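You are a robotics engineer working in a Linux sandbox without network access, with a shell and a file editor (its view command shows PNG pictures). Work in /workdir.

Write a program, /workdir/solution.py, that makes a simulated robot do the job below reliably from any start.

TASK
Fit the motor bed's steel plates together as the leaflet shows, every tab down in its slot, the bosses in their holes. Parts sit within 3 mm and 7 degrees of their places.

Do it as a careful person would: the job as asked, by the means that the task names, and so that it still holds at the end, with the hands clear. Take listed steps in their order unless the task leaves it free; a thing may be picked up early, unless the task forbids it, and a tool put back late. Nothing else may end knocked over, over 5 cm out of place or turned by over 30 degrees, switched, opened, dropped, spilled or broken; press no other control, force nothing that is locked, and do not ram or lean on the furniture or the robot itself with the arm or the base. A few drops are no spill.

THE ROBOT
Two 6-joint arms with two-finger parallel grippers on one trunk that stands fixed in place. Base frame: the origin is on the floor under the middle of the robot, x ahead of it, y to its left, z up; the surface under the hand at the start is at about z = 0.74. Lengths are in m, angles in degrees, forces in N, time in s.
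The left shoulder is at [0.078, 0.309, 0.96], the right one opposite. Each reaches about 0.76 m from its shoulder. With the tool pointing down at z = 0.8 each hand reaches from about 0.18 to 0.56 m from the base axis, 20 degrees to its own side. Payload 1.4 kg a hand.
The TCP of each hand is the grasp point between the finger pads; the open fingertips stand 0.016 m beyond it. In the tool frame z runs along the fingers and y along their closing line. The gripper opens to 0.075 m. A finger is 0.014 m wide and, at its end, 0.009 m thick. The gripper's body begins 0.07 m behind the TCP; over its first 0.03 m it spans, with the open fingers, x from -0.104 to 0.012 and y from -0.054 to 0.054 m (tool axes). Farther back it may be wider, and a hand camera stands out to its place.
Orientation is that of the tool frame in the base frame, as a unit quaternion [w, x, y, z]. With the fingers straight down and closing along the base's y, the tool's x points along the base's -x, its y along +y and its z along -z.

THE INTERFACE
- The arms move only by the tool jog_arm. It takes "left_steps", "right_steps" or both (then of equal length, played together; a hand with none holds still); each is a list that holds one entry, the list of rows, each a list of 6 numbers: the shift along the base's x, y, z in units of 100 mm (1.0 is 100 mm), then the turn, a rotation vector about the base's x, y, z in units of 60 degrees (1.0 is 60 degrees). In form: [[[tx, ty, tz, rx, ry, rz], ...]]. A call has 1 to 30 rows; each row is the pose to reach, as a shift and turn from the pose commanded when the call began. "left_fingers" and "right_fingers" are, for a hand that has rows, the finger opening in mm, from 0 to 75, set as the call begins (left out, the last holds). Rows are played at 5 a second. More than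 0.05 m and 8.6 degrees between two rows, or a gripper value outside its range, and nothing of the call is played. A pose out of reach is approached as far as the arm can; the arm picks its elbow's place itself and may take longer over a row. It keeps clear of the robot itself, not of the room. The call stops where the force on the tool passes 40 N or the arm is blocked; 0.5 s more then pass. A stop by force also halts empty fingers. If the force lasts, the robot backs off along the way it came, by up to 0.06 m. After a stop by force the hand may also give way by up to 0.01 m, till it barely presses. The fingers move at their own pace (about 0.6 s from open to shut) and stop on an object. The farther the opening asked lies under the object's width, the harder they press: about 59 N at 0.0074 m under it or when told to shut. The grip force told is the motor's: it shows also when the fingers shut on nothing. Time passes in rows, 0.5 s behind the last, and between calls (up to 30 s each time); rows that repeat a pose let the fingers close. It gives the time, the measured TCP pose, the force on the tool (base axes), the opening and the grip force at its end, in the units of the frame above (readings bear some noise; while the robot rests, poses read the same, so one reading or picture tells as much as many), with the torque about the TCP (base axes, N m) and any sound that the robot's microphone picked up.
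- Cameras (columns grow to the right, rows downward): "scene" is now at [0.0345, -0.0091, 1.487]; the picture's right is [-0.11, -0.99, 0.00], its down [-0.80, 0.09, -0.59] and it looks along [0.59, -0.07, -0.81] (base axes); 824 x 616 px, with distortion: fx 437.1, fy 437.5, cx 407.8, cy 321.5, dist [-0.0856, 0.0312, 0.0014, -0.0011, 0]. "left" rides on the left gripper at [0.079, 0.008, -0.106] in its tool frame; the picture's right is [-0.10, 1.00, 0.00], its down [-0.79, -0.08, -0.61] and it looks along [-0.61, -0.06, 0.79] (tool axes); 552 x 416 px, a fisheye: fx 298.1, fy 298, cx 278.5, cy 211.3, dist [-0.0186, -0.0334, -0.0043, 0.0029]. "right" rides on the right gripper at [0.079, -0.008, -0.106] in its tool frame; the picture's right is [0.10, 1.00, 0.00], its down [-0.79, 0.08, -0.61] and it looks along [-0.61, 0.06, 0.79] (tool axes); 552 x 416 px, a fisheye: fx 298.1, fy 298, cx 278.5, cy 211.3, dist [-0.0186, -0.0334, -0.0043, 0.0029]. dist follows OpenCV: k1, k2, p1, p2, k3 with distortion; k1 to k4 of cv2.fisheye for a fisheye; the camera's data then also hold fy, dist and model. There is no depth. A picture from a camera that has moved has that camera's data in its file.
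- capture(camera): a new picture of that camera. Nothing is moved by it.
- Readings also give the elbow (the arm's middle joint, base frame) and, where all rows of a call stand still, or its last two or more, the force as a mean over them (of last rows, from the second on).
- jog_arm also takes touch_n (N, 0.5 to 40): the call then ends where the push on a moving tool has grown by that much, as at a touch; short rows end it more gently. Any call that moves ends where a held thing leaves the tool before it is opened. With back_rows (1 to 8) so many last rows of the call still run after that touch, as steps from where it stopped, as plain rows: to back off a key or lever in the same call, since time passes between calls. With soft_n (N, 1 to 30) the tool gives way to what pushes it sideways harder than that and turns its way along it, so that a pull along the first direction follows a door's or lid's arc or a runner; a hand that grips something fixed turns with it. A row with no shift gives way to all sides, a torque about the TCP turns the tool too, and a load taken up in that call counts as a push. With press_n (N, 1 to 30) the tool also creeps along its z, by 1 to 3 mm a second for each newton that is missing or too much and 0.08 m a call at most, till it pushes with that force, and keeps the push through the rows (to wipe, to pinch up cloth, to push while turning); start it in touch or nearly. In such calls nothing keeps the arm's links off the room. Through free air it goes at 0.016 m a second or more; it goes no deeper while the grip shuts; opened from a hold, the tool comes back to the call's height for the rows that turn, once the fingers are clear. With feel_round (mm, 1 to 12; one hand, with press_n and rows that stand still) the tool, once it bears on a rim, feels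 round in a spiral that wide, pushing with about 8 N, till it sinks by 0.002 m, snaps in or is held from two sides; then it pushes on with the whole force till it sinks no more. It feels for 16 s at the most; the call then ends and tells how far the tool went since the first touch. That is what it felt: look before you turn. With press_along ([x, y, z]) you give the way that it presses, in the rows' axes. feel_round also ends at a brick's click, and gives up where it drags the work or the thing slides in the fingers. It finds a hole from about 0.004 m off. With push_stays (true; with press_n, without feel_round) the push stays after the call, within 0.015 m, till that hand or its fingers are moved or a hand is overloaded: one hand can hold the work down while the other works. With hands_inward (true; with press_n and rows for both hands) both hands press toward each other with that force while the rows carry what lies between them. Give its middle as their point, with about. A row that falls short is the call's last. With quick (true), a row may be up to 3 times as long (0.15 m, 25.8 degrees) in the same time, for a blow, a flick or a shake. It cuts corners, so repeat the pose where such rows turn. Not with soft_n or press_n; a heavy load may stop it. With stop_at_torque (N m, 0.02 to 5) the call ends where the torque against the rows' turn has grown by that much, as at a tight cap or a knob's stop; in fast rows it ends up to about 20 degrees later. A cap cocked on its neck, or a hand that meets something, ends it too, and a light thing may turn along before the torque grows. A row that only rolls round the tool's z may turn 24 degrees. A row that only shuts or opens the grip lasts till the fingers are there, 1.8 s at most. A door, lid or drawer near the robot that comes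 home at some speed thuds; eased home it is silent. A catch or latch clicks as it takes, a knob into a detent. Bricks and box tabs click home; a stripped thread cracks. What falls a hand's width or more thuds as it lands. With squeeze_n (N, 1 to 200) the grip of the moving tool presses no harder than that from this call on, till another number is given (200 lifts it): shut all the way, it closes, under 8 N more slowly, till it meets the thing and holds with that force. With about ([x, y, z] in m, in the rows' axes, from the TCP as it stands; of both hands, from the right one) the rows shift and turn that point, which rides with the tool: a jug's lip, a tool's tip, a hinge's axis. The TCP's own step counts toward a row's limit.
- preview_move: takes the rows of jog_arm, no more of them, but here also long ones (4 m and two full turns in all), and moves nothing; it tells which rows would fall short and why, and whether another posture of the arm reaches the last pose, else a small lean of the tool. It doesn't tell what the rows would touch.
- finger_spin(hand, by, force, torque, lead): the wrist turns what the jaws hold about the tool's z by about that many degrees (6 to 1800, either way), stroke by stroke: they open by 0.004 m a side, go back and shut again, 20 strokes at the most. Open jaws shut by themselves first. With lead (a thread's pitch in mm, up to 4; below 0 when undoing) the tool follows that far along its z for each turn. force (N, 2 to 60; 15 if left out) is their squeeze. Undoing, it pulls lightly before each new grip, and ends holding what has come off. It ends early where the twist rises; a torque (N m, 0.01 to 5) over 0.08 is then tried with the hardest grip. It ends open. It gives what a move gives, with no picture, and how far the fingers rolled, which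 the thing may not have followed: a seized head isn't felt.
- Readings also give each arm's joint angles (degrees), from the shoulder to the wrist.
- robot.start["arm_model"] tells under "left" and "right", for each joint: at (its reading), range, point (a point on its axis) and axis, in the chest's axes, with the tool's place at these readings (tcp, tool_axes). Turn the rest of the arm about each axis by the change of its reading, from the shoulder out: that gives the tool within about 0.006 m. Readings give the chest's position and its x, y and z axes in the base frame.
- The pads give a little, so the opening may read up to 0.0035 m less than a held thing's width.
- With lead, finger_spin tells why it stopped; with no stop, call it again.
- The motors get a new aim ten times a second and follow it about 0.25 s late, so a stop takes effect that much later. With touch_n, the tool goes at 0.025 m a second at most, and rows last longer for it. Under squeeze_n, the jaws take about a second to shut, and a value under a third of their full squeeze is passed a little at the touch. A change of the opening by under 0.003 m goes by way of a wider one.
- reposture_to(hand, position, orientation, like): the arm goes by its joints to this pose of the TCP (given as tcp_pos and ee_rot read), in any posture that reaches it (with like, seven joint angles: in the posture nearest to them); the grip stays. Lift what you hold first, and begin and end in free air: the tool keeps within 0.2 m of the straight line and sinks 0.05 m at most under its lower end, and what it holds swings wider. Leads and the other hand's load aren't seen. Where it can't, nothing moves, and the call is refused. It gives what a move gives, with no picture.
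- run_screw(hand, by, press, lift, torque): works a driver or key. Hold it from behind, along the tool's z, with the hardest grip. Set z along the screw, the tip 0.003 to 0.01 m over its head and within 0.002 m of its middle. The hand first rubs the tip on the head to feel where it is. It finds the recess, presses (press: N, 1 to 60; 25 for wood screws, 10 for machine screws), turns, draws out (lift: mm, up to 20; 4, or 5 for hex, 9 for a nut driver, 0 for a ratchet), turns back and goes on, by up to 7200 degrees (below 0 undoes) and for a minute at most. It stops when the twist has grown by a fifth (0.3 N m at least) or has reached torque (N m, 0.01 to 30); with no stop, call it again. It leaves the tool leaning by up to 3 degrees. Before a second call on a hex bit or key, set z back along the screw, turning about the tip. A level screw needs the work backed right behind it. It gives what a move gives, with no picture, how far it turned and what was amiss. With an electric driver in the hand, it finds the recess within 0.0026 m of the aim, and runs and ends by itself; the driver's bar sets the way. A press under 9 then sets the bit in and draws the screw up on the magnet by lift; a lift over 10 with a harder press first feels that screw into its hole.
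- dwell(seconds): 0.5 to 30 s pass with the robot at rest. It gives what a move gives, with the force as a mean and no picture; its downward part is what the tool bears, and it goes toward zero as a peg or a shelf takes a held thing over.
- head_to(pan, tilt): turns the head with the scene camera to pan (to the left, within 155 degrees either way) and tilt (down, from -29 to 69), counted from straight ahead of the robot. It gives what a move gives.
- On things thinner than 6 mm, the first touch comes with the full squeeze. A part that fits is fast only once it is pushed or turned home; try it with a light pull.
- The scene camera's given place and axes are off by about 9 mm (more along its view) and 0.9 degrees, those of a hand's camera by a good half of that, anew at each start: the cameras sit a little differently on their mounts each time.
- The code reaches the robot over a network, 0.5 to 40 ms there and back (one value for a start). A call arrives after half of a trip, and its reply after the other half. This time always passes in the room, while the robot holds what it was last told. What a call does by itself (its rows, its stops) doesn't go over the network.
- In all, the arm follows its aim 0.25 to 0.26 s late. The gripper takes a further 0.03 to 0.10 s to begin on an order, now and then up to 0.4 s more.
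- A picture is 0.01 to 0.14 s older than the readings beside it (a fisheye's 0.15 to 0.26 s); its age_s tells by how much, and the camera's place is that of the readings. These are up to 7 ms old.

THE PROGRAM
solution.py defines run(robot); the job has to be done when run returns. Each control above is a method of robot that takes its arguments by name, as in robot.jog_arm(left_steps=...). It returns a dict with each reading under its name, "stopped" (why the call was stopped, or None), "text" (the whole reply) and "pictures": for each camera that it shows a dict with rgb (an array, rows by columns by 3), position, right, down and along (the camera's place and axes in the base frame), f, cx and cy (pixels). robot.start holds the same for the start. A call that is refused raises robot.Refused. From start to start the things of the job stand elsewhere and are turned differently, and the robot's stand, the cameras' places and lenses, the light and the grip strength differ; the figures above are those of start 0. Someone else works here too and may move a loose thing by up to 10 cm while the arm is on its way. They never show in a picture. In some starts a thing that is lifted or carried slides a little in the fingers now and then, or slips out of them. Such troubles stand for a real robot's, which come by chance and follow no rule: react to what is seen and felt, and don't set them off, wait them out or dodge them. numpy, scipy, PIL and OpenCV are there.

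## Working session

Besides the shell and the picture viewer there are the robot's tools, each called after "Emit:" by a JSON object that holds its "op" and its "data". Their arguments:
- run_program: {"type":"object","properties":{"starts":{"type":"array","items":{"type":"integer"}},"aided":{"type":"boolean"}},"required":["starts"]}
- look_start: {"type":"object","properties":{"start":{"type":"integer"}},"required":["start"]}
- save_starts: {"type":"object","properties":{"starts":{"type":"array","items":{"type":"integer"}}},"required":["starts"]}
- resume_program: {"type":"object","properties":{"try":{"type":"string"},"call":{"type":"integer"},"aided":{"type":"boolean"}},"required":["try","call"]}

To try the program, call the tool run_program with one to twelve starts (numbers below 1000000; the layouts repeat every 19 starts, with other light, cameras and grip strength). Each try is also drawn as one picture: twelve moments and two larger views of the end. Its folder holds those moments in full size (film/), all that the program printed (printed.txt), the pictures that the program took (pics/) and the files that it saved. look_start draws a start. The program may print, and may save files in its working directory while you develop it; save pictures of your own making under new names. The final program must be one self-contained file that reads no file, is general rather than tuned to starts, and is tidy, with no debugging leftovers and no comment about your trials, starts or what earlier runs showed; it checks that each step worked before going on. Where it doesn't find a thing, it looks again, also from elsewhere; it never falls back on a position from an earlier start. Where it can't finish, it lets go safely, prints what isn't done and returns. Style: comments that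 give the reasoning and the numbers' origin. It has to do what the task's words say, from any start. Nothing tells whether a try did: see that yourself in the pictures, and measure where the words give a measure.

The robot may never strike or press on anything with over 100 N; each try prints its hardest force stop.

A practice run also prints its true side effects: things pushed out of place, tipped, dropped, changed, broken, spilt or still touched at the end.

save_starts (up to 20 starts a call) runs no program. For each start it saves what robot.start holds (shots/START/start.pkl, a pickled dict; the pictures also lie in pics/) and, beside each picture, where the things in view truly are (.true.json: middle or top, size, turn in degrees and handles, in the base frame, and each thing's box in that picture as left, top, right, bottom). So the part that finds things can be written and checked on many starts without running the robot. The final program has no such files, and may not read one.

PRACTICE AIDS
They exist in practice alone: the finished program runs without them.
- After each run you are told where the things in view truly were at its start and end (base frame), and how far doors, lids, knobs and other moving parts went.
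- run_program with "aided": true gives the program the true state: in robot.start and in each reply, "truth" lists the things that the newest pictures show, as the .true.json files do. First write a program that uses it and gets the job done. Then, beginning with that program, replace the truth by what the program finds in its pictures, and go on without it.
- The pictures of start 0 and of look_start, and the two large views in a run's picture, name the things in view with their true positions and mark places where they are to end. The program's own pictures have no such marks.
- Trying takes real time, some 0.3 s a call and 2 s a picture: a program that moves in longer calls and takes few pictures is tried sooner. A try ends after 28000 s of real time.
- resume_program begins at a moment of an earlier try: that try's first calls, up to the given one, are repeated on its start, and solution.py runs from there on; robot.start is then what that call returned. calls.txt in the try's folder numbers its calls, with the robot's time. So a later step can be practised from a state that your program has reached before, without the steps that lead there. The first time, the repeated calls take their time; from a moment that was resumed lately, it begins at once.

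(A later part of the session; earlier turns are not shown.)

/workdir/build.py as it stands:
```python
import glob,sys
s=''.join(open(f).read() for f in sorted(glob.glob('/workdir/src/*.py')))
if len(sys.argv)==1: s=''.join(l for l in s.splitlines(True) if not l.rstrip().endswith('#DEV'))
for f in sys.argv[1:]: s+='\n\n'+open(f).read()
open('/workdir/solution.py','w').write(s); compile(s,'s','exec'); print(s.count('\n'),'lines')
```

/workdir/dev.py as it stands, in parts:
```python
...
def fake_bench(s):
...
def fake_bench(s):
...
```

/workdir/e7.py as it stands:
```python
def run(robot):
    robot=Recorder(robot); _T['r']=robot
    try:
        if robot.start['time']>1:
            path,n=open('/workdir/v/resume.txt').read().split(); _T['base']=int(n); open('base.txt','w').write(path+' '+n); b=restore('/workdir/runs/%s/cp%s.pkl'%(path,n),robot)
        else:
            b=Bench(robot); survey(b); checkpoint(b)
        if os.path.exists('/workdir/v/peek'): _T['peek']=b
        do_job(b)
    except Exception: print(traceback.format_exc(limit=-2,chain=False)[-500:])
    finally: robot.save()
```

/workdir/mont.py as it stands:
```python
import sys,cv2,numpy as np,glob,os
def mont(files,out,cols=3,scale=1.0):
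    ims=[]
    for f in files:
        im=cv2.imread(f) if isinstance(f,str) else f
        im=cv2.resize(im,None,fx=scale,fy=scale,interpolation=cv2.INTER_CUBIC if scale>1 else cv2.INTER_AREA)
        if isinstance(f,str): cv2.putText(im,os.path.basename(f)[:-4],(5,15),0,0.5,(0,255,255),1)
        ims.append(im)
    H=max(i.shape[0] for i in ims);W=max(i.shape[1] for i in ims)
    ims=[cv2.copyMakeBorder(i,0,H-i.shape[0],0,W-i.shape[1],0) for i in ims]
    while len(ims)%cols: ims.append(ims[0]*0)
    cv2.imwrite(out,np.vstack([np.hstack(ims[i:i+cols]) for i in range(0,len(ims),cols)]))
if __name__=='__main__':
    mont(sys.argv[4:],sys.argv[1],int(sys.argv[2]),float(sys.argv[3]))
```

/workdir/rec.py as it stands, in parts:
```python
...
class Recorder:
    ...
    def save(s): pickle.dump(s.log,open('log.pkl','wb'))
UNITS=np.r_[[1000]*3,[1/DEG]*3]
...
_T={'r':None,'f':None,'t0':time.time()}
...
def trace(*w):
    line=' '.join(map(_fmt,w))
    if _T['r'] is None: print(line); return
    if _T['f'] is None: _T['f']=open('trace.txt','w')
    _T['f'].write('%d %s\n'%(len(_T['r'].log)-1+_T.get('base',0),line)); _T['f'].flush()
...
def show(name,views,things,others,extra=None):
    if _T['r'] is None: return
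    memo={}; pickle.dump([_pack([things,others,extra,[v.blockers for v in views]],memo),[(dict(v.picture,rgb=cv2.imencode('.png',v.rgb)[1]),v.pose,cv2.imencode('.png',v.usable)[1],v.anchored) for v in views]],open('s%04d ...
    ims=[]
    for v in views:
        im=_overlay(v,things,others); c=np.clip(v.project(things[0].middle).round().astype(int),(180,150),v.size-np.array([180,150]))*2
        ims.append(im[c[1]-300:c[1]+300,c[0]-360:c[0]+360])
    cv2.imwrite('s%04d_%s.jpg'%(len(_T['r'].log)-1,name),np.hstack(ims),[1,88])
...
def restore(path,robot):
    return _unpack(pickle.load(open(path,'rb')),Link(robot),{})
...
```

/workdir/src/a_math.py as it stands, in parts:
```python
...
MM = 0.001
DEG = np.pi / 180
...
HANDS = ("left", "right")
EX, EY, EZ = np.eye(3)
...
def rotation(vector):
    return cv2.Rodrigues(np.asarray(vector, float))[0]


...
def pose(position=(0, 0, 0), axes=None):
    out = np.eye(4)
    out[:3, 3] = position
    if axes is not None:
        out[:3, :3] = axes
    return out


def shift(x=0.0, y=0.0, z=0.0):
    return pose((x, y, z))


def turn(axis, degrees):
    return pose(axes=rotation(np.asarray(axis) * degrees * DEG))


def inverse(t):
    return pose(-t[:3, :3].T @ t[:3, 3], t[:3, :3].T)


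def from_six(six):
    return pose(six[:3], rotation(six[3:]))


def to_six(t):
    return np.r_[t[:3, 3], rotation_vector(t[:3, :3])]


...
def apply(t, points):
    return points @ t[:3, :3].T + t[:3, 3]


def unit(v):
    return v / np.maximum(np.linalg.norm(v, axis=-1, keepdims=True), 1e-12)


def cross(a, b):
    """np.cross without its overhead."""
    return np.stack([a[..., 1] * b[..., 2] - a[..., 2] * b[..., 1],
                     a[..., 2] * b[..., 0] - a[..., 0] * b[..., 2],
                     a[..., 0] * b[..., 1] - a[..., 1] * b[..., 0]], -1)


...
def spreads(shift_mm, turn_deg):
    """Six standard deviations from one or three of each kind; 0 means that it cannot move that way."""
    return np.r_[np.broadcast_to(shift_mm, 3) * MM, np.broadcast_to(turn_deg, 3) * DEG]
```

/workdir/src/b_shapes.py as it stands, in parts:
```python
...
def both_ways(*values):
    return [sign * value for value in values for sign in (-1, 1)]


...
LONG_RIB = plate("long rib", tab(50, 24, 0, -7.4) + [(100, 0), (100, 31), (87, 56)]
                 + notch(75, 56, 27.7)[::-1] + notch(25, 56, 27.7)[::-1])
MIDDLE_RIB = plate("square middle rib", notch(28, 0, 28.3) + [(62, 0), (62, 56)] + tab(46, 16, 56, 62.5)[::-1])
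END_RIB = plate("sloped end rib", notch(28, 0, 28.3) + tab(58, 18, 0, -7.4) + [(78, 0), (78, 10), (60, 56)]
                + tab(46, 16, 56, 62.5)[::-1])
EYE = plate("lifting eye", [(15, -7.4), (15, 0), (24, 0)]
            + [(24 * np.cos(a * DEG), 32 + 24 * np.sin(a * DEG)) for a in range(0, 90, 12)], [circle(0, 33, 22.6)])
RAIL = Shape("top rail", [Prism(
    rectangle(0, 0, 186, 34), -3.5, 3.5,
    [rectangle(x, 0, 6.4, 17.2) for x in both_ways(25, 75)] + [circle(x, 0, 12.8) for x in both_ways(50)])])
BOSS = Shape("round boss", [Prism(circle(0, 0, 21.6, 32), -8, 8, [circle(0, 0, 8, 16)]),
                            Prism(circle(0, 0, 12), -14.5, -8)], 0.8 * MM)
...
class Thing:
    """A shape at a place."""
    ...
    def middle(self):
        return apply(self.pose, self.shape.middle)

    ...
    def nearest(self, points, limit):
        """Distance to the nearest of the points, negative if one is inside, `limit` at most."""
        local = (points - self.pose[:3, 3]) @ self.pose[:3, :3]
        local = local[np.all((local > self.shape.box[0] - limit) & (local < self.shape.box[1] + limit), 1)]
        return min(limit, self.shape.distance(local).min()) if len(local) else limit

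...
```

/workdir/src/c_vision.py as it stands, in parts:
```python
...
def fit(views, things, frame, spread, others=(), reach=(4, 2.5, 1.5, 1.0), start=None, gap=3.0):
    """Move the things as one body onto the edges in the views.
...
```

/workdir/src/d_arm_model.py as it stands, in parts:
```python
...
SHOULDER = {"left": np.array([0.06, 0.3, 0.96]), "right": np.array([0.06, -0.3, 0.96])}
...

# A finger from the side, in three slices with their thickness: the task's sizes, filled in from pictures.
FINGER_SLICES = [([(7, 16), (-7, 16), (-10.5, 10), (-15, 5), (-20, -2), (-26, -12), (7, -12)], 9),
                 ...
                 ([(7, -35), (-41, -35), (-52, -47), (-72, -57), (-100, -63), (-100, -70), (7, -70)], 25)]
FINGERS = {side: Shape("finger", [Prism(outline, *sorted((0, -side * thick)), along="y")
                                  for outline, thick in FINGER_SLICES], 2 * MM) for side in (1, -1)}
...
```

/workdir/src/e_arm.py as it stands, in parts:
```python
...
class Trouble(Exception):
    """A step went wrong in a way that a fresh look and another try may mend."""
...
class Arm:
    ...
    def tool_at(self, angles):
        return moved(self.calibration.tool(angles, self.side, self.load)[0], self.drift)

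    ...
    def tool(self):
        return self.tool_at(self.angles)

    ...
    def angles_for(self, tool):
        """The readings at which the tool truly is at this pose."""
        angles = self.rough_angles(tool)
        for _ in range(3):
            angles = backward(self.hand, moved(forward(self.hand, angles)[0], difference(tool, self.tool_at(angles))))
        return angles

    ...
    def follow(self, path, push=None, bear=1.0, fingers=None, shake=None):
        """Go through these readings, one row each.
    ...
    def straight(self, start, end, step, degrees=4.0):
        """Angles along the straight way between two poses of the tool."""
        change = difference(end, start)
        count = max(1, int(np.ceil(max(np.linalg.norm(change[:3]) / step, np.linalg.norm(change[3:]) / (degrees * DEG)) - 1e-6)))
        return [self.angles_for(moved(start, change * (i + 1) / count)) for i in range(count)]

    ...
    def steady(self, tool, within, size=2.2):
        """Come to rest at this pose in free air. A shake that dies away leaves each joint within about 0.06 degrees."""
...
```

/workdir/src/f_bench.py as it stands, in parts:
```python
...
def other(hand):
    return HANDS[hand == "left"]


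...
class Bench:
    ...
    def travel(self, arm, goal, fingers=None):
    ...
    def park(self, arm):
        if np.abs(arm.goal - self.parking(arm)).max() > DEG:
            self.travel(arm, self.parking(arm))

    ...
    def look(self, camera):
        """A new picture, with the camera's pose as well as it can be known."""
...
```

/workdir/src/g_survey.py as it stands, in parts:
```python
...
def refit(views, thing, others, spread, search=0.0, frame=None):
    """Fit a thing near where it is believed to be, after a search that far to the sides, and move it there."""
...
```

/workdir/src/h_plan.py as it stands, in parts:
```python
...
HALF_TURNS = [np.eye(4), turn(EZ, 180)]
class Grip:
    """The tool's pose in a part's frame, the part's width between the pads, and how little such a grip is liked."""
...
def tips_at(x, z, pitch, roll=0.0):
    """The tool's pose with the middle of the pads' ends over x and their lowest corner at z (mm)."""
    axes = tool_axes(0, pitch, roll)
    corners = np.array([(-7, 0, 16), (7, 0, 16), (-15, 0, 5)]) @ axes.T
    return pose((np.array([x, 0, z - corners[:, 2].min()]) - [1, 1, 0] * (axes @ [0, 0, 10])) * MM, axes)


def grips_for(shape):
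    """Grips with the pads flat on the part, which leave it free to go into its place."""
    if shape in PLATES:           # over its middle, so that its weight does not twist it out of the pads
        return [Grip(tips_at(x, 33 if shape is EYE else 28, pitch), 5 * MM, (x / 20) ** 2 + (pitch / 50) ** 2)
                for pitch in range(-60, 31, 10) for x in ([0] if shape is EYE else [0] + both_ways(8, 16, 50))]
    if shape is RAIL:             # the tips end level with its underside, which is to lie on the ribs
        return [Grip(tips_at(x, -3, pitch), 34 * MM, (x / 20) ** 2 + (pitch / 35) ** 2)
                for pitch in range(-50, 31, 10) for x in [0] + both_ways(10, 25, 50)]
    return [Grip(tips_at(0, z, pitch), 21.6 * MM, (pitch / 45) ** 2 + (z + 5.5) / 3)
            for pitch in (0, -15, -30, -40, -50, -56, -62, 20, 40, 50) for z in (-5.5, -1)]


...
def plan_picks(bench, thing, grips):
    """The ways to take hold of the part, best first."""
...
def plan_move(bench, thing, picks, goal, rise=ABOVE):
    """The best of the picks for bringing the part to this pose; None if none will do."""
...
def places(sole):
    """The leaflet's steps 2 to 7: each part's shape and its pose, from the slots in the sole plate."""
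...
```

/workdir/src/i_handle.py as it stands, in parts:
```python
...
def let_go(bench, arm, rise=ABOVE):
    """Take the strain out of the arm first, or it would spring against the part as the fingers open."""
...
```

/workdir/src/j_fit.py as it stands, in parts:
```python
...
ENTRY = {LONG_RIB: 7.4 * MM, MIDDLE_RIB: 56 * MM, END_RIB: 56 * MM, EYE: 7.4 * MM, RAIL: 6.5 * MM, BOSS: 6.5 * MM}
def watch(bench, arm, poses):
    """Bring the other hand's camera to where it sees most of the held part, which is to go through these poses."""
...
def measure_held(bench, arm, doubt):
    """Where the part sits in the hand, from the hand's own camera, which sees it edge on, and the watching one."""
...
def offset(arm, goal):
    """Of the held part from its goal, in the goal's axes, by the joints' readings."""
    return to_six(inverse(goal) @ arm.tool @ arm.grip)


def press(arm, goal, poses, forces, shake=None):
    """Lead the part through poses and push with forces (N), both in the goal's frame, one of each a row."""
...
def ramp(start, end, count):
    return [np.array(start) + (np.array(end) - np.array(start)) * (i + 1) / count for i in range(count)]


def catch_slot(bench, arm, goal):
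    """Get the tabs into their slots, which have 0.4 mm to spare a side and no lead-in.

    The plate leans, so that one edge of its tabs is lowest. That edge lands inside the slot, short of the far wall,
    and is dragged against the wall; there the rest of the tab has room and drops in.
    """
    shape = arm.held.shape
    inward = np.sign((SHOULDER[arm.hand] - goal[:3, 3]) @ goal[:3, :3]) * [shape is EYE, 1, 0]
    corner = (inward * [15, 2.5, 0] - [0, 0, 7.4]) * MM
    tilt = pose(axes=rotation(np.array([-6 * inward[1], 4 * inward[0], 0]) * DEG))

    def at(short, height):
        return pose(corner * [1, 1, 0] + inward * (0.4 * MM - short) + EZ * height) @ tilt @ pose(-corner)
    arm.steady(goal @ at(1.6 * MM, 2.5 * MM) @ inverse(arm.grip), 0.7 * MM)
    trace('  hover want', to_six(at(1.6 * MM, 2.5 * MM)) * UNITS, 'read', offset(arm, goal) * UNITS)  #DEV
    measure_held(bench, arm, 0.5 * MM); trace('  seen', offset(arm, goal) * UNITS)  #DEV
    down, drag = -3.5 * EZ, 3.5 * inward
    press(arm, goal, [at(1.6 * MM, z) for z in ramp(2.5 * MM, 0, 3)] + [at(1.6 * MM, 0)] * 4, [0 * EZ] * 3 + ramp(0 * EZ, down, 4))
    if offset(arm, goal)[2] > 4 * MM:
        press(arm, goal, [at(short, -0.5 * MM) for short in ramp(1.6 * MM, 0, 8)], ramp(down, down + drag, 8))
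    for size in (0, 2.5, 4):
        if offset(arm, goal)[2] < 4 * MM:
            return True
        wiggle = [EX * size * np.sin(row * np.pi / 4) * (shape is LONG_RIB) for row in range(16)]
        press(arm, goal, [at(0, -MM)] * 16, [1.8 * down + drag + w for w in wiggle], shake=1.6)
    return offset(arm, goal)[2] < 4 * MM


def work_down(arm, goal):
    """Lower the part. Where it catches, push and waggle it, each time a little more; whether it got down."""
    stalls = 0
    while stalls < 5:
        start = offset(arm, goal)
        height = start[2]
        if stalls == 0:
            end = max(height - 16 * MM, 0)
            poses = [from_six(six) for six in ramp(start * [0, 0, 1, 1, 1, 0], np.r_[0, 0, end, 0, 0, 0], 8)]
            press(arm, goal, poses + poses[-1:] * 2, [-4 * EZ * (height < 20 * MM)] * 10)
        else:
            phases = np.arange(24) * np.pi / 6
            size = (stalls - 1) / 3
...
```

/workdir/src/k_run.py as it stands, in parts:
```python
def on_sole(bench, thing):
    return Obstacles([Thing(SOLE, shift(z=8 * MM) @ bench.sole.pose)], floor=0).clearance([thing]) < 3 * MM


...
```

```bash
cd /workdir && cat > e8.py <<'E'
def probe(b,arm,tag,tool_of,rib):
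    arm.follow(arm.straight(arm.tool_at(arm.goal),tool_of(64),8*MM))
    arm.steady(tool_of(62),1.5*MM)
    z=62
    while z>8:
        z-=6
        arm.follow(arm.straight(arm.tool_at(arm.goal),tool_of(z),1.5*MM))
        lag=(arm.tool[2,3]-tool_of(z)[2,3])/MM
        if lag>4: break
    v=b.look(arm.hand); tool=arm.tool
    r=refit([v],rib,b.things,spreads((0.3,1,0.2),(3,0.1,0.3)))
    pts=apply(inverse(tool)@rib.pose,np.array([[0,-2.5,56],[0,2.5,56]])*MM)/MM
    trace(tag,'z',z,'lag',lag,'anch',v.anchored,'rib top corners in tool',pts[0],pts[1],'sup',r.support,arm.link.reading[arm.hand+'_ft_force'])
    arm.follow(arm.straight(arm.tool,tool_of(64),6*MM))
def run(robot):
    robot=Recorder(robot); _T['r']=robot
    try:
        path,n=open('/workdir/v/resume.txt').read().split(); _T['base']=int(n); open('base.txt','w').write(path+' '+n); b=restore('/workdir/runs/%s/cp%s.pkl'%(path,n),robot)
        S=b.sole.pose@turn(EZ,0 if b.sole.pose[0,0]>0 else 180)
        arm=b.arms['left']; b.park(b.arms['right'])
        near,far=sorted(b.fitted,key=lambda t:t.middle[0])
        def T(x,z,yaw=0,pitch=0): return S@shift(x*MM,0,0)@turn(EZ,yaw)@tips_at(0,z,pitch)
        b.travel(arm,arm.angles_for(T(-50,100)),fingers=4.5*MM)
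        for d in (9,13,18,24,31,40,50): probe(b,arm,'back %d'%d,lambda z:T(-30.5-d,z),near)
        for d in (5,8,11): probe(b,arm,'front %d'%d,lambda z:T(30.5+d,z),far)
        b.travel(arm,arm.angles_for(T(-50,100,-90)))
        for d in (6,9,13,18): probe(b,arm,'side %d'%d,lambda z:T(-30.5-d,z,-90),near)
    except Exception: print(traceback.format_exc(limit=-2,chain=False)[-500:])
    finally: robot.save()
E
echo "017_start12 118" > v/resume.txt; python3 build.py rec.py e8.py; head -5 runs/017_start12/calls.txt; wc -l runs/017_start12/calls.txt; sed -n 115,122p runs/017_start12/calls.txt | cut -c1-150
```

```text
1953 lines
1 0.8 s reposture_to
2 6.1 s jog_arm
3 6.8 s reposture_to
4 11.1 s jog_arm
5 12.1 s head_to
204 runs/017_start12/calls.txt
115 303.8 s jog_arm
116 305.5 s jog_arm
117 306.9 s jog_arm
118 309.1 s jog_arm
119 309.1 s capture
120 309.2 s capture
121 314.7 s jog_arm
122 317.3 s jog_arm
```

Emit:
{"op": "resume_program", "data": {"try": "runs/017_start12", "call": 118}}

```text
start 12: the program ran to its end; ended at 590 s after 158 calls; force stops 0; side effects: none; picture: runs/018_start12/film.png
truly, at the start (base frame, m): square middle rib middle [0.393, 0.317, 0.779], turned -29.0 degrees; long rib middle [0.332, -0.317, 0.78], turned -9.0 degrees; sloped end rib middle [0.418, 0.362, 0.783], turned -29.0 degrees; lifting eye middle [0.291, -0.255, 0.78], turned -9.0 degrees; top rail middle [0.327, -0.032, 0.751], turned -173.0 degrees; square middle rib middle [0.367, 0.272, 0.779], turned -29.0 degrees; long rib middle [0.323, -0.372, 0.78], turned -9.0 degrees; sloped end rib middle [0.342, 0.226, 0.783], turned -29.0 degrees; lifting eye middle [0.39, -0.271, 0.78], turned -9.0 degrees; top rail middle [0.536, 0.039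, 0.757], turned -68.0 degrees; round boss middle [0.539, -0.38, 0.751], turned 153.0 degrees; round boss middle [0.555, -0.322, 0.751], turned 129.0 degrees; round boss middle [0.243, -0.208, 0.75], turned 2.0 degrees; round boss middle [0.331, -0.091, 0.759], turned -61.0 degrees; sole plate middle [0.325, -0.035, 0.744], turned -90.0 degrees; long plate stand middle [0.332, -0.317, 0.753], turned -99.0 degrees
truly, at the end (base frame, m): long rib middle [0.297, -0.035, 0.772], turned 90.0 degrees; sloped end rib middle [0.418, 0.362, 0.783], turned -29.0 degrees; lifting eye middle [0.291, -0.255, 0.78], turned -9.0 degrees; top rail middle [0.432, -0.487, 0.743], turned 156.0 degrees; long rib middle [0.353, -0.035, 0.772], turned 90.0 degrees; lifting eye middle [0.39, -0.271, 0.78], turned -9.0 degrees; top rail middle [0.536, 0.039, 0.757], turned -68.0 degrees; round boss middle [0.539, -0.38, 0.751], turned 153.0 degrees; round boss middle [0.555, -0.322, 0.751], turned 129.0 degrees; round boss middle [0.243, -0.208, 0.75], turned 2.0 degrees; round boss middle [0.454, -0.205, 0.751], turned -90.0 degrees; sole plate middle [0.325, -0.035, 0.744], turned -90.0 degrees; rail rest middle [0.522, 0.063, 0.747], turned -79.0 degrees; boss block middle [0.515, -0.185, 0.746], turned -90.0 degrees; long plate stand middle [0.332, -0.317, 0.753], turned -99.0 degrees; short plate stand middle [0.38, 0.294, 0.753], turned -119.0 degrees
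```

```bash
cd /workdir && cat runs/018_start12/trace.txt | cut -c1-220; cat runs/018_start12/printed.txt
```

```text
131 back 9 z 38 lag 6.43 anch True rib top corners in tool [-12.37 -0.19 4.15] [-7.37 -0.19 4.18] sup 0.73 (1.80 1.40 5.10)
140 back 13 z 38 lag 6.05 anch True rib top corners in tool [-17.43 0.54 4.21] [-12.43 0.54 4.22] sup 0.74 (0.00 -0.50 4.50)
149 back 18 z 38 lag 5.80 anch True rib top corners in tool [-22.84 1.35 4.18] [-17.84 1.35 4.18] sup 0.76 (0.70 -0.80 4.40)
161 back 24 z 38 lag 5.83 anch True rib top corners in tool [-28.62 0.44 4.24] [-23.62 0.45 4.24] sup 0.75 (0.80 0.80 5.40)
171 back 31 z 38 lag 5.95 anch True rib top corners in tool [-35.51 1.70 4.28] [-30.51 1.69 4.28] sup 0.79 (0.00 1.10 4.20)
183 back 40 z 20 lag 5.72 anch True rib top corners in tool [-45.11 2.09 -13.80] [-40.11 2.09 -13.79] sup 0.82 (-0.30 -0.20 4.60)
197 back 50 z 8 lag 1.28 anch True rib top corners in tool [-55.88 -0.36 -30.96] [-50.88 -0.34 -30.90] sup 0.79 (-1.30 0.80 1.20)
204 front 5 z 50 lag 5.56 anch True rib top corners in tool [5.51 -0.15 16.24] [10.51 -0.14 16.22] sup 0.80 (0.60 -1.20 4.60)
219 front 8 z 8 lag 1.53 anch True rib top corners in tool [8.16 0.76 -30.72] [13.16 0.76 -30.72] sup 0.75 (0.40 -0.50 1.50)
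234 front 11 z 8 lag 1.49 anch True rib top corners in tool [11.68 1.96 -29.84] [16.68 1.95 -29.85] sup 0.75 (1.80 -2.20 -0.10)
242 side 6 z 50 lag 5.82 anch True rib top corners in tool [-0.01 9.40 16.11] [0.02 4.40 16.07] sup 0.68 (0.10 -0.20 4.00)
249 side 9 z 50 lag 5.47 anch True rib top corners in tool [0.99 13.25 16.13] [1.00 8.25 16.13] sup 0.73 (0.00 -1.00 3.70)
263 side 13 z 20 lag 8.41 anch True rib top corners in tool [0.20 17.72 -11.16] [0.22 12.72 -11.11] sup 0.64 (0.30 -1.30 6.50)
275 side 18 z 20 lag 5.70 anch True rib top corners in tool [0.96 23.68 -13.79] [0.99 18.68 -13.75] sup 0.65 (0.00 0.00 4.70)
```

```bash
cd /workdir && python3 - <<'E'
s=open('e8.py').read()
s=s.replace("(9,13,18,24,31,40,50)","(6.5,33,35,37,43,45.5,48)").replace("for d in (5,8,11)","for d in (6.5,7.3)").replace("(6,9,13,18)","(10.5,12,14,16,21,24,27,30)").replace("while z>8","while z>3").replace("z-=6","z-=7.5")
open('e8.py','w').write(s)
E
python3 build.py rec.py e8.py
```

```text
1953 lines
```

Emit:
{"op": "resume_program", "data": {"try": "runs/017_start12", "call": 118}}

```text
start 12: the program ran to its end; ended at 668 s after 198 calls; force stops 0; side effects: none; picture: runs/019_start12/film.png
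truly, at the start (base frame, m): square middle rib middle [0.393, 0.317, 0.779], turned -29.0 degrees; long rib middle [0.332, -0.317, 0.78], turned -9.0 degrees; sloped end rib middle [0.418, 0.362, 0.783], turned -29.0 degrees; lifting eye middle [0.291, -0.255, 0.78], turned -9.0 degrees; top rail middle [0.327, -0.032, 0.751], turned -173.0 degrees; square middle rib middle [0.367, 0.272, 0.779], turned -29.0 degrees; long rib middle [0.323, -0.372, 0.78], turned -9.0 degrees; sloped end rib middle [0.342, 0.226, 0.783], turned -29.0 degrees; lifting eye middle [0.39, -0.271, 0.78], turned -9.0 degrees; top rail middle [0.536, 0.039, 0.757], turned -68.0 degrees; round boss middle [0.539, -0.38, 0.751], turned 153.0 degrees; round boss middle [0.555, -0.322, 0.751], turned 129.0 degrees; round boss middle [0.243, -0.208, 0.75], turned 2.0 degrees; round boss middle [0.331, -0.091, 0.759], turned -61.0 degrees; sole plate middle [0.325, -0.035, 0.744], turned -90.0 degrees; long plate stand middle [0.332, -0.317, 0.753], turned -99.0 degrees
truly, at the end (base frame, m): long rib middle [0.297, -0.035, 0.772], turned 90.0 degrees; sloped end rib middle [0.418, 0.362, 0.783], turned -29.0 degrees; lifting eye middle [0.291, -0.255, 0.78], turned -9.0 degrees; top rail middle [0.432, -0.487, 0.743], turned 156.0 degrees; long rib middle [0.35, -0.035, 0.772], turned 90.0 degrees; sloped end rib middle [0.342, 0.226, 0.783], turned -29.0 degrees; lifting eye middle [0.39, -0.271, 0.78], turned -9.0 degrees; top rail middle [0.536, 0.039, 0.757], turned -68.0 degrees; round boss middle [0.539, -0.38, 0.751], turned 153.0 degrees; round boss middle [0.555, -0.322, 0.751], turned 129.0 degrees; round boss middle [0.243, -0.208, 0.75], turned 2.0 degrees; round boss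 middle [0.454, -0.205, 0.751], turned -90.0 degrees; sole plate middle [0.325, -0.035, 0.744], turned -90.0 degrees; rail rest middle [0.522, 0.063, 0.747], turned -79.0 degrees; long plate stand middle [0.332, -0.317, 0.753], turned -99.0 degrees; boss block middle [0.515, -0.185, 0.746], turned -90.0 degrees
```

```bash
cd /workdir && cat runs/019_start12/trace.txt | cut -c1-220; cat runs/019_start12/printed.txt
```

```text
129 back 6 z 47.00 lag 9.32 anch True rib top corners in tool [-9.30 -0.30 16.18] [-4.30 -0.30 16.21] sup 0.73 (0.90 -0.40 7.00)
140 back 33 z 17.00 lag 9.11 anch True rib top corners in tool [-37.84 -0.02 -13.77] [-32.84 0.00 -13.76] sup 0.77 (1.30 -0.70 5.40)
151 back 35 z 17.00 lag 8.89 anch True rib top corners in tool [-40.89 -0.32 -13.80] [-35.89 -0.33 -13.78] sup 0.80 (-0.20 1.50 6.70)
162 back 37 z 17.00 lag 8.77 anch True rib top corners in tool [-42.25 0.80 -13.71] [-37.25 0.82 -13.70] sup 0.81 (0.00 -0.10 6.50)
173 back 43 z 17.00 lag 8.88 anch True rib top corners in tool [-47.86 1.45 -13.79] [-42.86 1.47 -13.77] sup 0.80 (-0.70 -0.10 6.40)
184 back 45 z 17.00 lag 8.83 anch True rib top corners in tool [-49.48 0.67 -13.79] [-44.48 0.68 -13.78] sup 0.81 (0.20 1.20 6.30)
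196 back 48 z 17.00 lag 8.40 anch True rib top corners in tool [-53.51 0.44 -13.69] [-48.51 0.47 -13.67] sup 0.79 (-0.40 1.40 6.10)
209 front 6 z 2.00 lag 1.96 anch True rib top corners in tool [6.59 2.02 -36.57] [11.58 2.04 -36.91] sup 0.34 (0.20 0.60 1.40)
223 front 7 z 2.00 lag 1.61 anch True rib top corners in tool [9.21 1.89 -36.63] [14.21 1.89 -36.82] sup 0.33 (0.90 -1.70 0.90)
231 side 10 z 47.00 lag 8.79 anch True rib top corners in tool [0.24 15.09 16.06] [0.24 10.09 16.05] sup 0.74 (-0.50 -0.40 5.80)
242 side 12 z 17.00 lag 10.81 anch True rib top corners in tool [1.65 17.96 -11.05] [1.69 12.96 -11.16] sup 0.64 (-0.10 0.20 7.20)
252 side 14 z 24.50 lag 4.22 anch True rib top corners in tool [0.93 18.85 -11.04] [0.98 13.85 -11.11] sup 0.63 (-1.00 1.00 3.70)
262 side 16 z 24.50 lag 4.01 anch True rib top corners in tool [1.68 21.68 -11.00] [1.71 16.68 -11.15] sup 0.67 (-0.30 0.70 3.10)
275 side 21 z 2.00 lag 4.07 anch True rib top corners in tool [1.57 26.75 -33.46] [1.61 21.75 -33.48] sup 0.64 (0.10 0.90 4.00)
288 side 24 z 2.00 lag 3.51 anch True rib top corners in tool [2.05 29.26 -33.65] [2.08 24.26 -33.68] sup 0.63 (0.20 0.50 3.50)
301 side 27 z 2.00 lag 1.94 anch True rib top corners in tool [2.16 31.98 -35.25] [2.20 26.98 -35.25] sup 0.62 (1.00 0.50 0.80)
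315 side 30 z 2.00 lag 2.07 anch True rib top corners in tool [1.55 35.86 -35.23] [1.57 30.86 -35.23] sup 0.68 (-0.40 1.20 2.70)
```

```bash
cd /workdir
python3 - <<'E'
s=open('src/d_arm_model.py').read()
a=s.index("# A finger from the side"); b=s.index("FINGERS = {")
s=s[:a]+'''# A finger from the side, in three slices with their thickness: the task's sizes, and the steps of its back as felt
# by lowering it onto an edge.
FINGER_SLICES = [([(7, 16), (-7, 16), (-7, 4.2), (-32, 4.2), (-32, -11), (7, -11)], 9),
                 ([(7, -11), (-32, -11), (-32, -13.8), (-50, -13.8), (-50, -32), (7, -32)], 18),
                 ([(7, -32), (-70, -32), (-70, -50), (-102, -50), (-102, -70), (7, -70)], 25)]
'''+s[b:]
open('src/d_arm_model.py','w').write(s)
s=open('src/h_plan.py').read()
s=s.replace("corners = np.array([(-7, 0, 16), (7, 0, 16), (-15, 0, 5)]) @ axes.T","corners = np.array([(-7, 0, 16), (7, 0, 16)]) @ axes.T")
s=s.replace('''        return [Grip(tips_at(x, 33 if shape is EYE else 28, pitch), 5 * MM, (x / 20) ** 2 + (pitch / 50) ** 2)
                for pitch in range(-60, 31, 10) for x in ([0] if shape is EYE else [0] + both_ways(8, 16, 50))]''',
'''        return [Grip(tips_at(x, z, pitch), 5 * MM, (x / 20) ** 2 + (pitch / 50) ** 2 + (z - 29) / 8)
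                for pitch in range(-60, 21, 10) for z in ([33] if shape is EYE else (29, 37))
                for x in ([0] if shape is EYE else (0, -6, -12, -16, 8, -50, 50))]''')
s=s.replace("for pitch in range(-50, 31, 10) for x in [0] + both_ways(10, 25, 50)]","for pitch in range(-50, 21, 10) for x in [0] + both_ways(10, 25, 50)]")
s=s.replace("(0, -15, -30, -40, -50, -56, -62, 20, 40, 50)","(0, -15, -30, -40, -50, -56, -62, 20)")
open('src/h_plan.py','w').write(s)
E
cat t22.py
```

```text
exec(open('dev.py').read())
for s in map(int,sys.argv[1:]):
    b=fake_bench(s); t0=time.time(); out=[]; P=places(b.sole); small=[t for t in b.loose if t.shape in (RAIL,BOSS)]
    def lift(t):
        tidy_pose(t); L=plan_picks(b,t,grips_for(t.shape)+(askew_grips(t) if t.shape is RAIL else [])); return L[0] if L else None
    on=[t for t in small if Obstacles([Thing(SOLE,shift(z=.008)@b.sole.pose)],floor=0).clearance([t])<3*MM]
    def d(p): return '--' if p is None else '%s%d%s:%.0f'%(p.arm.hand[0],-round(np.arctan2(p.grip.tool[0,2],-p.grip.tool[2,2])/DEG),'r%d'%p.grip.roll if p.grip.roll else '',p.cost)
    out.append('ON '+' '.join(t.shape.name[-4]+d(lift(t)) for t in on)+' |'); b.loose=[t for t in b.loose if t not in on]
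    for g in P:
        if g.shape in PLATES: b.loose.remove([t for t in b.loose if t.shape is g.shape][0]); b.fitted.append(g); continue
        C=[t for t in b.loose if t.shape is g.shape]
        if C:
            t=C[0]; p=plan_move(b,t,plan_picks(b,t,grips_for(t.shape)),g.pose)
            out.append(g.shape.name[-4].upper()+d(p)+('' if p else '(%s,%.2f,t%.0f)'%(d(lift(t)),min(np.linalg.norm((t.middle-SHOULDER[h])[:2]) for h in HANDS),angle_between(t.pose[:3,2],EZ)))); b.loose.remove(t)
        b.fitted.append(g)
    print(s,*out,'%.0fs'%(time.time()-t0),flush=True)
```

```bash
cd /workdir && cat > t29.py <<'E'
exec(open('dev.py').read())
for s in map(int,sys.argv[1:]):
    b=fake_bench(s); t0=time.time(); out=[]; P=places(b.sole)
    b.loose=[t for t in b.loose if not(t.shape in (RAIL,BOSS) and on_sole(b,t))]
    for g in P[:8]:
        plans=[(plan_move(b,t,plan_picks(b,t,grips_for(t.shape)),g.pose,ENTRY[t.shape]+35*MM),t) for t in b.loose if t.shape is g.shape]
        ok=[e for e in plans if e[0]]
        if ok:
            p,t=min(ok,key=lambda e:e[0].cost); tip=apply(p.grip.tool,np.array([0,0,.016]))/MM
            out.append('%s%d,%d,%d:%.1f'%(p.arm.hand[0],-round(np.arctan2(p.grip.tool[0,2],-p.grip.tool[2,2])/DEG),tip[0],tip[2],p.cost))
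        else: out.append('--'); t=plans[0][1]
        b.loose.remove(t); b.fitted.append(g)
    print(s,*out,'%.0fs'%(time.time()-t0),flush=True)
E
(python3 t29.py 0 1 2 3 4 5 6 7 8 9 > v/o1.txt 2>&1 &) ; python3 t29.py 10 11 12 13 14 15 16 17 18; sleep 8; cat v/o1.txt
```

```text
10 r0,0,28:-0.0 r0,0,28:-0.1 l-20,-3,39:1.3 l-20,-3,39:1.3 l-20,-3,39:1.3 l-20,-3,39:1.3 r0,0,33:0.4 r-20,2,35:0.6 3s
11 r0,0,28:-0.1 r0,0,28:-0.1 l-40,11,33:1.6 l-20,-3,39:1.3 l-50,12,42:2.2 l-20,-3,39:1.3 r0,0,33:0.4 r-10,1,34:0.5 3s
12 r0,0,28:-0.1 r0,0,28:-0.1 l-20,-3,39:1.3 l-20,-3,39:1.3 l-20,-3,39:1.3 l-20,-3,39:1.3 r0,0,33:0.4 r-10,1,34:0.5 4s
13 r-10,1,30:-0.0 r-10,1,30:-0.0 l-50,12,42:2.2 l-30,2,32:1.4 l-60,13,43:4.4 l-20,-3,39:1.3 r0,0,33:0.4 r-20,2,35:0.7 3s
14 r-10,1,30:-0.0 r-10,1,30:-0.0 l-20,-3,39:1.3 l-20,-3,39:1.3 l-20,-3,39:1.3 l-20,-3,39:1.3 r0,0,33:0.4 r-50,4,38:1.4 3s
15 r0,0,28:-0.1 r0,0,28:-0.1 l-20,-3,39:1.3 l-20,-3,39:1.3 l-20,-3,39:1.3 l-20,-3,39:1.3 r0,0,33:0.4 r-20,2,35:0.6 4s
16 r-30,2,32:0.3 r-20,2,31:0.1 l-20,-3,39:1.3 l-20,-3,39:1.3 l-30,2,32:1.4 l-20,-3,39:1.3 r-10,1,34:0.5 r-50,4,38:1.4 3s
17 r-30,2,32:0.3 r-10,1,30:-0.0 l-20,-3,39:1.3 l-20,-3,39:1.3 l-30,2,32:1.4 l-20,-3,39:1.3 r0,0,33:0.5 r-50,4,38:1.4 4s
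18 r-10,1,30:0.0 r-10,1,30:-0.0 l-20,-3,39:1.3 l-20,-3,39:1.3 l-40,11,33:1.6 l-20,-3,39:1.3 r0,0,33:0.4 r-30,2,36:0.8 4s
0 r-10,1,30:-0.0 r0,0,28:-0.1 l-20,-3,39:1.3 l-20,-3,39:1.3 l-30,2,32:1.4 l-20,-3,39:1.3 r0,0,33:0.4 r-30,2,36:0.8 3s
1 r-10,1,30:-0.0 r-10,1,30:-0.0 l-20,-3,39:1.3 l-20,-3,39:1.3 l-30,2,32:1.6 l-20,-3,39:1.3 r0,0,33:0.4 r-30,2,36:0.8 4s
2 r-30,2,32:0.3 r-10,1,30:0.1 l-20,-3,39:1.3 l-20,-3,39:1.3 l-20,-3,39:1.3 l-20,-3,39:1.3 r-10,1,34:0.5 r-60,5,39:2.2 4s
3 r0,0,28:-0.1 r0,0,28:-0.1 l-20,-3,39:1.3 l-20,-3,39:1.3 l-20,-3,39:1.3 l-20,-3,39:1.3 r0,0,33:0.4 r-20,2,35:0.6 3s
4 r-20,2,31:0.1 r-10,1,30:-0.0 l-20,-3,39:1.3 l-20,-3,39:1.3 l-20,-3,39:1.3 l-20,-3,39:1.3 r-10,1,34:0.5 r-40,3,37:1.1 3s
5 r-40,3,33:0.6 r-20,2,31:0.1 l-20,-3,39:1.3 l-20,-3,39:1.3 l-30,2,32:1.4 l-20,-3,39:1.3 r-10,1,34:0.5 r-50,4,38:1.8 3s
6 r-10,1,30:-0.0 r0,0,28:-0.0 l-20,-3,39:1.3 l-20,-3,39:1.3 l-30,2,32:1.5 l-20,-3,39:1.3 r0,0,33:0.4 r-30,2,36:0.8 4s
7 r-30,2,32:0.5 r-20,2,31:0.1 l-30,2,32:1.4 l-20,-3,39:1.3 l-30,2,32:1.5 l-20,-3,39:1.3 r-10,1,34:0.5 r-50,4,38:1.4 4s
8 r-10,1,30:-0.0 r0,0,28:-0.1 l-20,-3,39:1.3 l-20,-3,39:1.3 l-20,-3,39:1.3 l-20,-3,39:1.3 r0,0,33:0.4 r-30,2,36:0.8 4s
9 r-10,1,30:0.0 r-10,1,30:-0.0 l-20,-3,39:1.3 l-20,-3,39:1.3 l-30,2,32:1.4 l-20,-3,39:1.3 r0,0,33:0.4 r-40,3,37:1.1 3s
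```

```bash
cd /workdir && python3 - <<'E'
s=open('src/j_fit.py').read()
a=s.index("def catch_slot")
s=s[:a]+'''def catch_slot(bench, arm, goal):
    """Get tabs or a spigot into their openings, which have 0.4 mm to spare a side and no lead-in.

    The part leans, so that one edge of its foot is lowest. That edge lands inside the opening, short of the far wall,
    and is dragged against the wall; there the rest of the foot has room and drops in.
    """
    shape = arm.held.shape
    inward = (SHOULDER[arm.hand] - goal[:3, 3]) @ goal[:3, :3] * [1, 1, 0]
    inward = unit(inward) if shape is BOSS else np.sign(inward) * [shape is EYE, 1, 0]
    half, lean = ([6, 6, 0], [9, 9, 0]) if shape is BOSS else ([15, 2.5, 0], [6, 4, 0])
    corner = inward * half * MM + EZ * shape.box[0, 2]
    tilt = pose(axes=rotation(cross(EZ, inward) * lean * DEG))

    def at(short, height):
        foot = corner + inward * (0.4 * MM - short) + EZ * (height + ENTRY[shape])
        return pose(foot) @ tilt @ pose(-corner)
    arm.steady(goal @ at(1.6 * MM, 2.5 * MM) @ inverse(arm.grip), 0.7 * MM)
    trace('  hover want', to_six(at(1.6 * MM, 2.5 * MM)) * UNITS, 'read', offset(arm, goal) * UNITS)  #DEV
    measure_held(bench, arm, 0.5 * MM); trace('  seen', offset(arm, goal) * UNITS)  #DEV
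    down, drag, caught = -3.5 * EZ, 3.5 * inward, ENTRY[shape] - 3 * MM
    press(arm, goal, [at(1.6 * MM, z) for z in ramp(2.5 * MM, 0, 3)] + [at(1.6 * MM, 0)] * 4, [0 * EZ] * 3 + ramp(0 * EZ, down, 4))
    if offset(arm, goal)[2] > caught:
        press(arm, goal, [at(short, -0.5 * MM) for short in ramp(1.6 * MM, 0, 8)], ramp(down, down + drag, 8))
    for size in (0, 2.5, 4):
        if offset(arm, goal)[2] < caught:
            return True
        wiggle = [cross(EZ, inward) * size * np.sin(row * np.pi / 4) * (shape is not EYE) for row in range(16)]
        press(arm, goal, [at(0, -MM)] * 16, [1.8 * down + drag + w for w in wiggle], shake=1.6)
    return offset(arm, goal)[2] < caught


def way_down(shape, height):
    """A rail comes down with one end lower, so that it meets its four tabs one after the other."""
    return shift(z=height) @ turn(EY, np.clip(height / (75 * MM) / DEG, 0, 3) * (shape is RAIL))


def work_down(arm, goal):
    """Lower the part. Where it catches, push and waggle it, each time a little more; whether it got down."""
    shape, stalls = arm.held.shape, 0
    while stalls < 5:
        start = offset(arm, goal)
        height = start[2]
        if stalls == 0:
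            end = to_six(way_down(shape, max(height - 16 * MM, 0)))
            poses = [from_six(six) for six in ramp(start * [0, 0, 1, 1, 1, 0], end, 8)]
            press(arm, goal, poses + poses[-1:] * 2, [-4 * EZ * (height < 20 * MM)] * 10)
        else:
            phases = np.arange(24) * np.pi / 6
            size = (stalls - 1) / 3
            press(arm, goal, [way_down(shape, height - 2 * MM) @ turn(EZ, 2.0 * size * np.sin(1.5 * a)) for a in phases],
                  [np.array([5 * size * np.sin(a), 5 * size * np.sin(2 * a), -6]) for a in phases], shake=1.6)
        now = offset(arm, goal)[2]
        if now < 0.7 * MM:
            return True
        stalls = 0 if height - now > (11 * MM if stalls == 0 else 2.5 * MM) else stalls + 1
    return False


def resting_on(bench, shape, home):
    """A rail's or boss's pose on the parts that carry it, as these truly sit."""
    carriers, spots = {RAIL: ((MIDDLE_RIB, END_RIB), [(x, 0, 0) for x in both_ways(25, 75)]),
                       BOSS: ((RAIL,), [(0, 0, -10)])}.get(shape, ((), []))
    shifts = []
    for spot in apply(home, np.array(spots).reshape(-1, 3) * MM):
        under = min((thing for thing in bench.fitted if thing.shape in carriers),
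                    key=lambda thing: thing.nearest(spot[None], 0.05))
        shifts.append(apply(under.pose @ inverse(under.home), spot) - spot)
    return pose(np.mean(shifts, 0) * [1, 1, 0.5]) @ home if shifts else home


def misfit(thing):
    """How far a part's farthest point stands above its place."""
    return (thing.probes - apply(thing.home, thing.shape.probes))[:, 2].max()


def check_fitted(bench, views, things):
    """Parts have some play in their places, and are nudged by those that come after them."""
    for thing in things:
        spread = spreads((0.7, 0.7, 2), (2, 2, 0) if thing.shape is BOSS else (2, 1, 0.7))
        start = to_six(inverse(thing.home) @ thing.pose)
        result = fit(views, [Thing(thing.shape, thing.home)], thing.home, spread,
                     [other for other in bench.things if other is not thing], start=start)
        if result.count > 40 and result.support > 0.4:
            thing.pose = result.motion @ thing.home
        trace('   ', thing.shape.name, result.six * UNITS, result.support, result.count, 'misfit', misfit(thing) / MM)  #DEV


def set_in(bench, arm, home):
    thing, goal = arm.held, resting_on(bench, arm.held.shape, home)
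    high = goal @ way_down(thing.shape, ENTRY[thing.shape] + 12 * MM)
    bench.travel(arm, arm.angles_for(shift(z=25 * MM) @ high @ inverse(arm.grip)))
    watch(bench, arm, [high, goal, shift(z=ENTRY[thing.shape] + 50 * MM) @ goal])
    for attempt in range(3):
        arm.steady(high @ inverse(arm.grip), 2 * MM)
        measure_held(bench, arm, 2.5 * MM)
        trace('  high', offset(arm, goal) * UNITS, 'goal', to_six(inverse(home) @ goal)[:3] / MM)  #DEV
        if thing.shape in (LONG_RIB, EYE, BOSS):
            caught = catch_slot(bench, arm, goal)
        else:
            arm.steady(goal @ way_down(thing.shape, ENTRY[thing.shape] + (3 + 4 * (thing.shape is RAIL)) * MM) @ inverse(arm.grip), 0.7 * MM)
            measure_held(bench, arm, 0.5 * MM); trace('  seen', offset(arm, goal) * UNITS)  #DEV
            caught = True
        if caught and work_down(arm, goal):
            break
        trace('  stuck'); measure_held(bench, arm, 2 * MM); trace('  seen', offset(arm, goal) * UNITS)  #DEV
        arm.follow(arm.straight(arm.tool, high @ inverse(arm.grip), 3 * MM))
    else:
        raise Trouble(f"the {thing.shape.name} does not go in")
    let_go(bench, arm, 45 * MM)
    thing.pose, thing.home = goal, home
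    views = [bench.look(hand) for hand in HANDS]
    result = refit(views, thing, bench.things, spreads((1, 1, 3), (3, 2, 1)))
    trace('FITTED', thing.shape.name, result.six * UNITS, result.support, result.count)  #DEV
    show('fitted', views, [thing], bench.things)  #DEV
    bench.loose.remove(thing)
    bench.fitted.append(thing)
    check_fitted(bench, views, bench.fitted)
'''
open('src/j_fit.py','w').write(s)
s=open('e7.py').read()
s=s.replace("        if os.path.exists('/workdir/v/peek')","""        for t in b.fitted:
            if not hasattr(t,'home'): t.home=min((p.pose@h for p in places(b.sole) for h in HALF_TURNS),key=lambda P:np.abs(P-t.pose).sum())
        if os.path.exists('/workdir/v/peek')""")
open('e7.py','w').write(s)
E
python3 build.py rec.py e7.py
```

```text
1977 lines
```

Emit:
{"op": "resume_program", "data": {"try": "runs/017_start12", "call": 118}}

```text
start 12: the program ran to its end; ended at 1121 s after 318 calls; force stops 0; side effects: bed boss is still touched; picture: runs/020_start12/film.png
truly, at the start (base frame, m): square middle rib middle [0.393, 0.317, 0.779], turned -29.0 degrees; long rib middle [0.332, -0.317, 0.78], turned -9.0 degrees; sloped end rib middle [0.418, 0.362, 0.783], turned -29.0 degrees; lifting eye middle [0.291, -0.255, 0.78], turned -9.0 degrees; top rail middle [0.327, -0.032, 0.751], turned -173.0 degrees; square middle rib middle [0.367, 0.272, 0.779], turned -29.0 degrees; long rib middle [0.323, -0.372, 0.78], turned -9.0 degrees; sloped end rib middle [0.342, 0.226, 0.783], turned -29.0 degrees; lifting eye middle [0.39, -0.271, 0.78], turned -9.0 degrees; top rail middle [0.536, 0.039, 0.757], turned -68.0 degrees; round boss middle [0.539, -0.38, 0.751], turned 153.0 degrees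; round boss middle [0.555, -0.322, 0.751], turned 129.0 degrees; round boss middle [0.243, -0.208, 0.75], turned 2.0 degrees; round boss middle [0.331, -0.091, 0.759], turned -61.0 degrees; sole plate middle [0.325, -0.035, 0.744], turned -90.0 degrees; long plate stand middle [0.332, -0.317, 0.753], turned -99.0 degrees
truly, at the end (base frame, m): square middle rib middle [0.325, -0.06, 0.779], turned 0.0 degrees; long rib middle [0.297, -0.035, 0.772], turned 90.0 degrees; sloped end rib middle [0.325, -0.11, 0.776], turned 0.0 degrees; lifting eye middle [0.325, -0.16, 0.772], turned 0.0 degrees; top rail middle [0.279, -0.035, 0.808], turned -90.0 degrees; square middle rib middle [0.325, -0.01, 0.779], turned 0.0 degrees; long rib middle [0.353, -0.035, 0.772], turned 90.0 degrees; sloped end rib middle [0.325, 0.04, 0.776], turned 0.0 degrees; lifting eye middle [0.325, 0.09, 0.772], turned 0.0 degrees; top rail middle [0.37, -0.035, 0.808], turned -90.0 degrees; round boss middle [0.369, 0.014, 0.858], turned 153.0 degrees; round boss middle [0.555, -0.322, 0.751], turned 129.0 degrees; round boss middle [0.243, -0.208, 0.75], turned 2.0 degrees; round boss middle [0.37, -0.085, 0.816], turned 111.0 degrees; sole plate middle [0.325, -0.035, 0.744], turned -90.0 degrees; rail rest middle [0.522, 0.063, 0.747], turned -79.0 degrees
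the left arm stopped: out of reach
Traceback (most recent call last):
  File "solution.py", line 1862, in persist
    recover(bench, trouble)
    ~~~~~~~^^^^^^^^^^^^^^^^
  File "solution.py", line 1840, in recover
    raise RuntimeError('still holding')
RuntimeError: still holding
```

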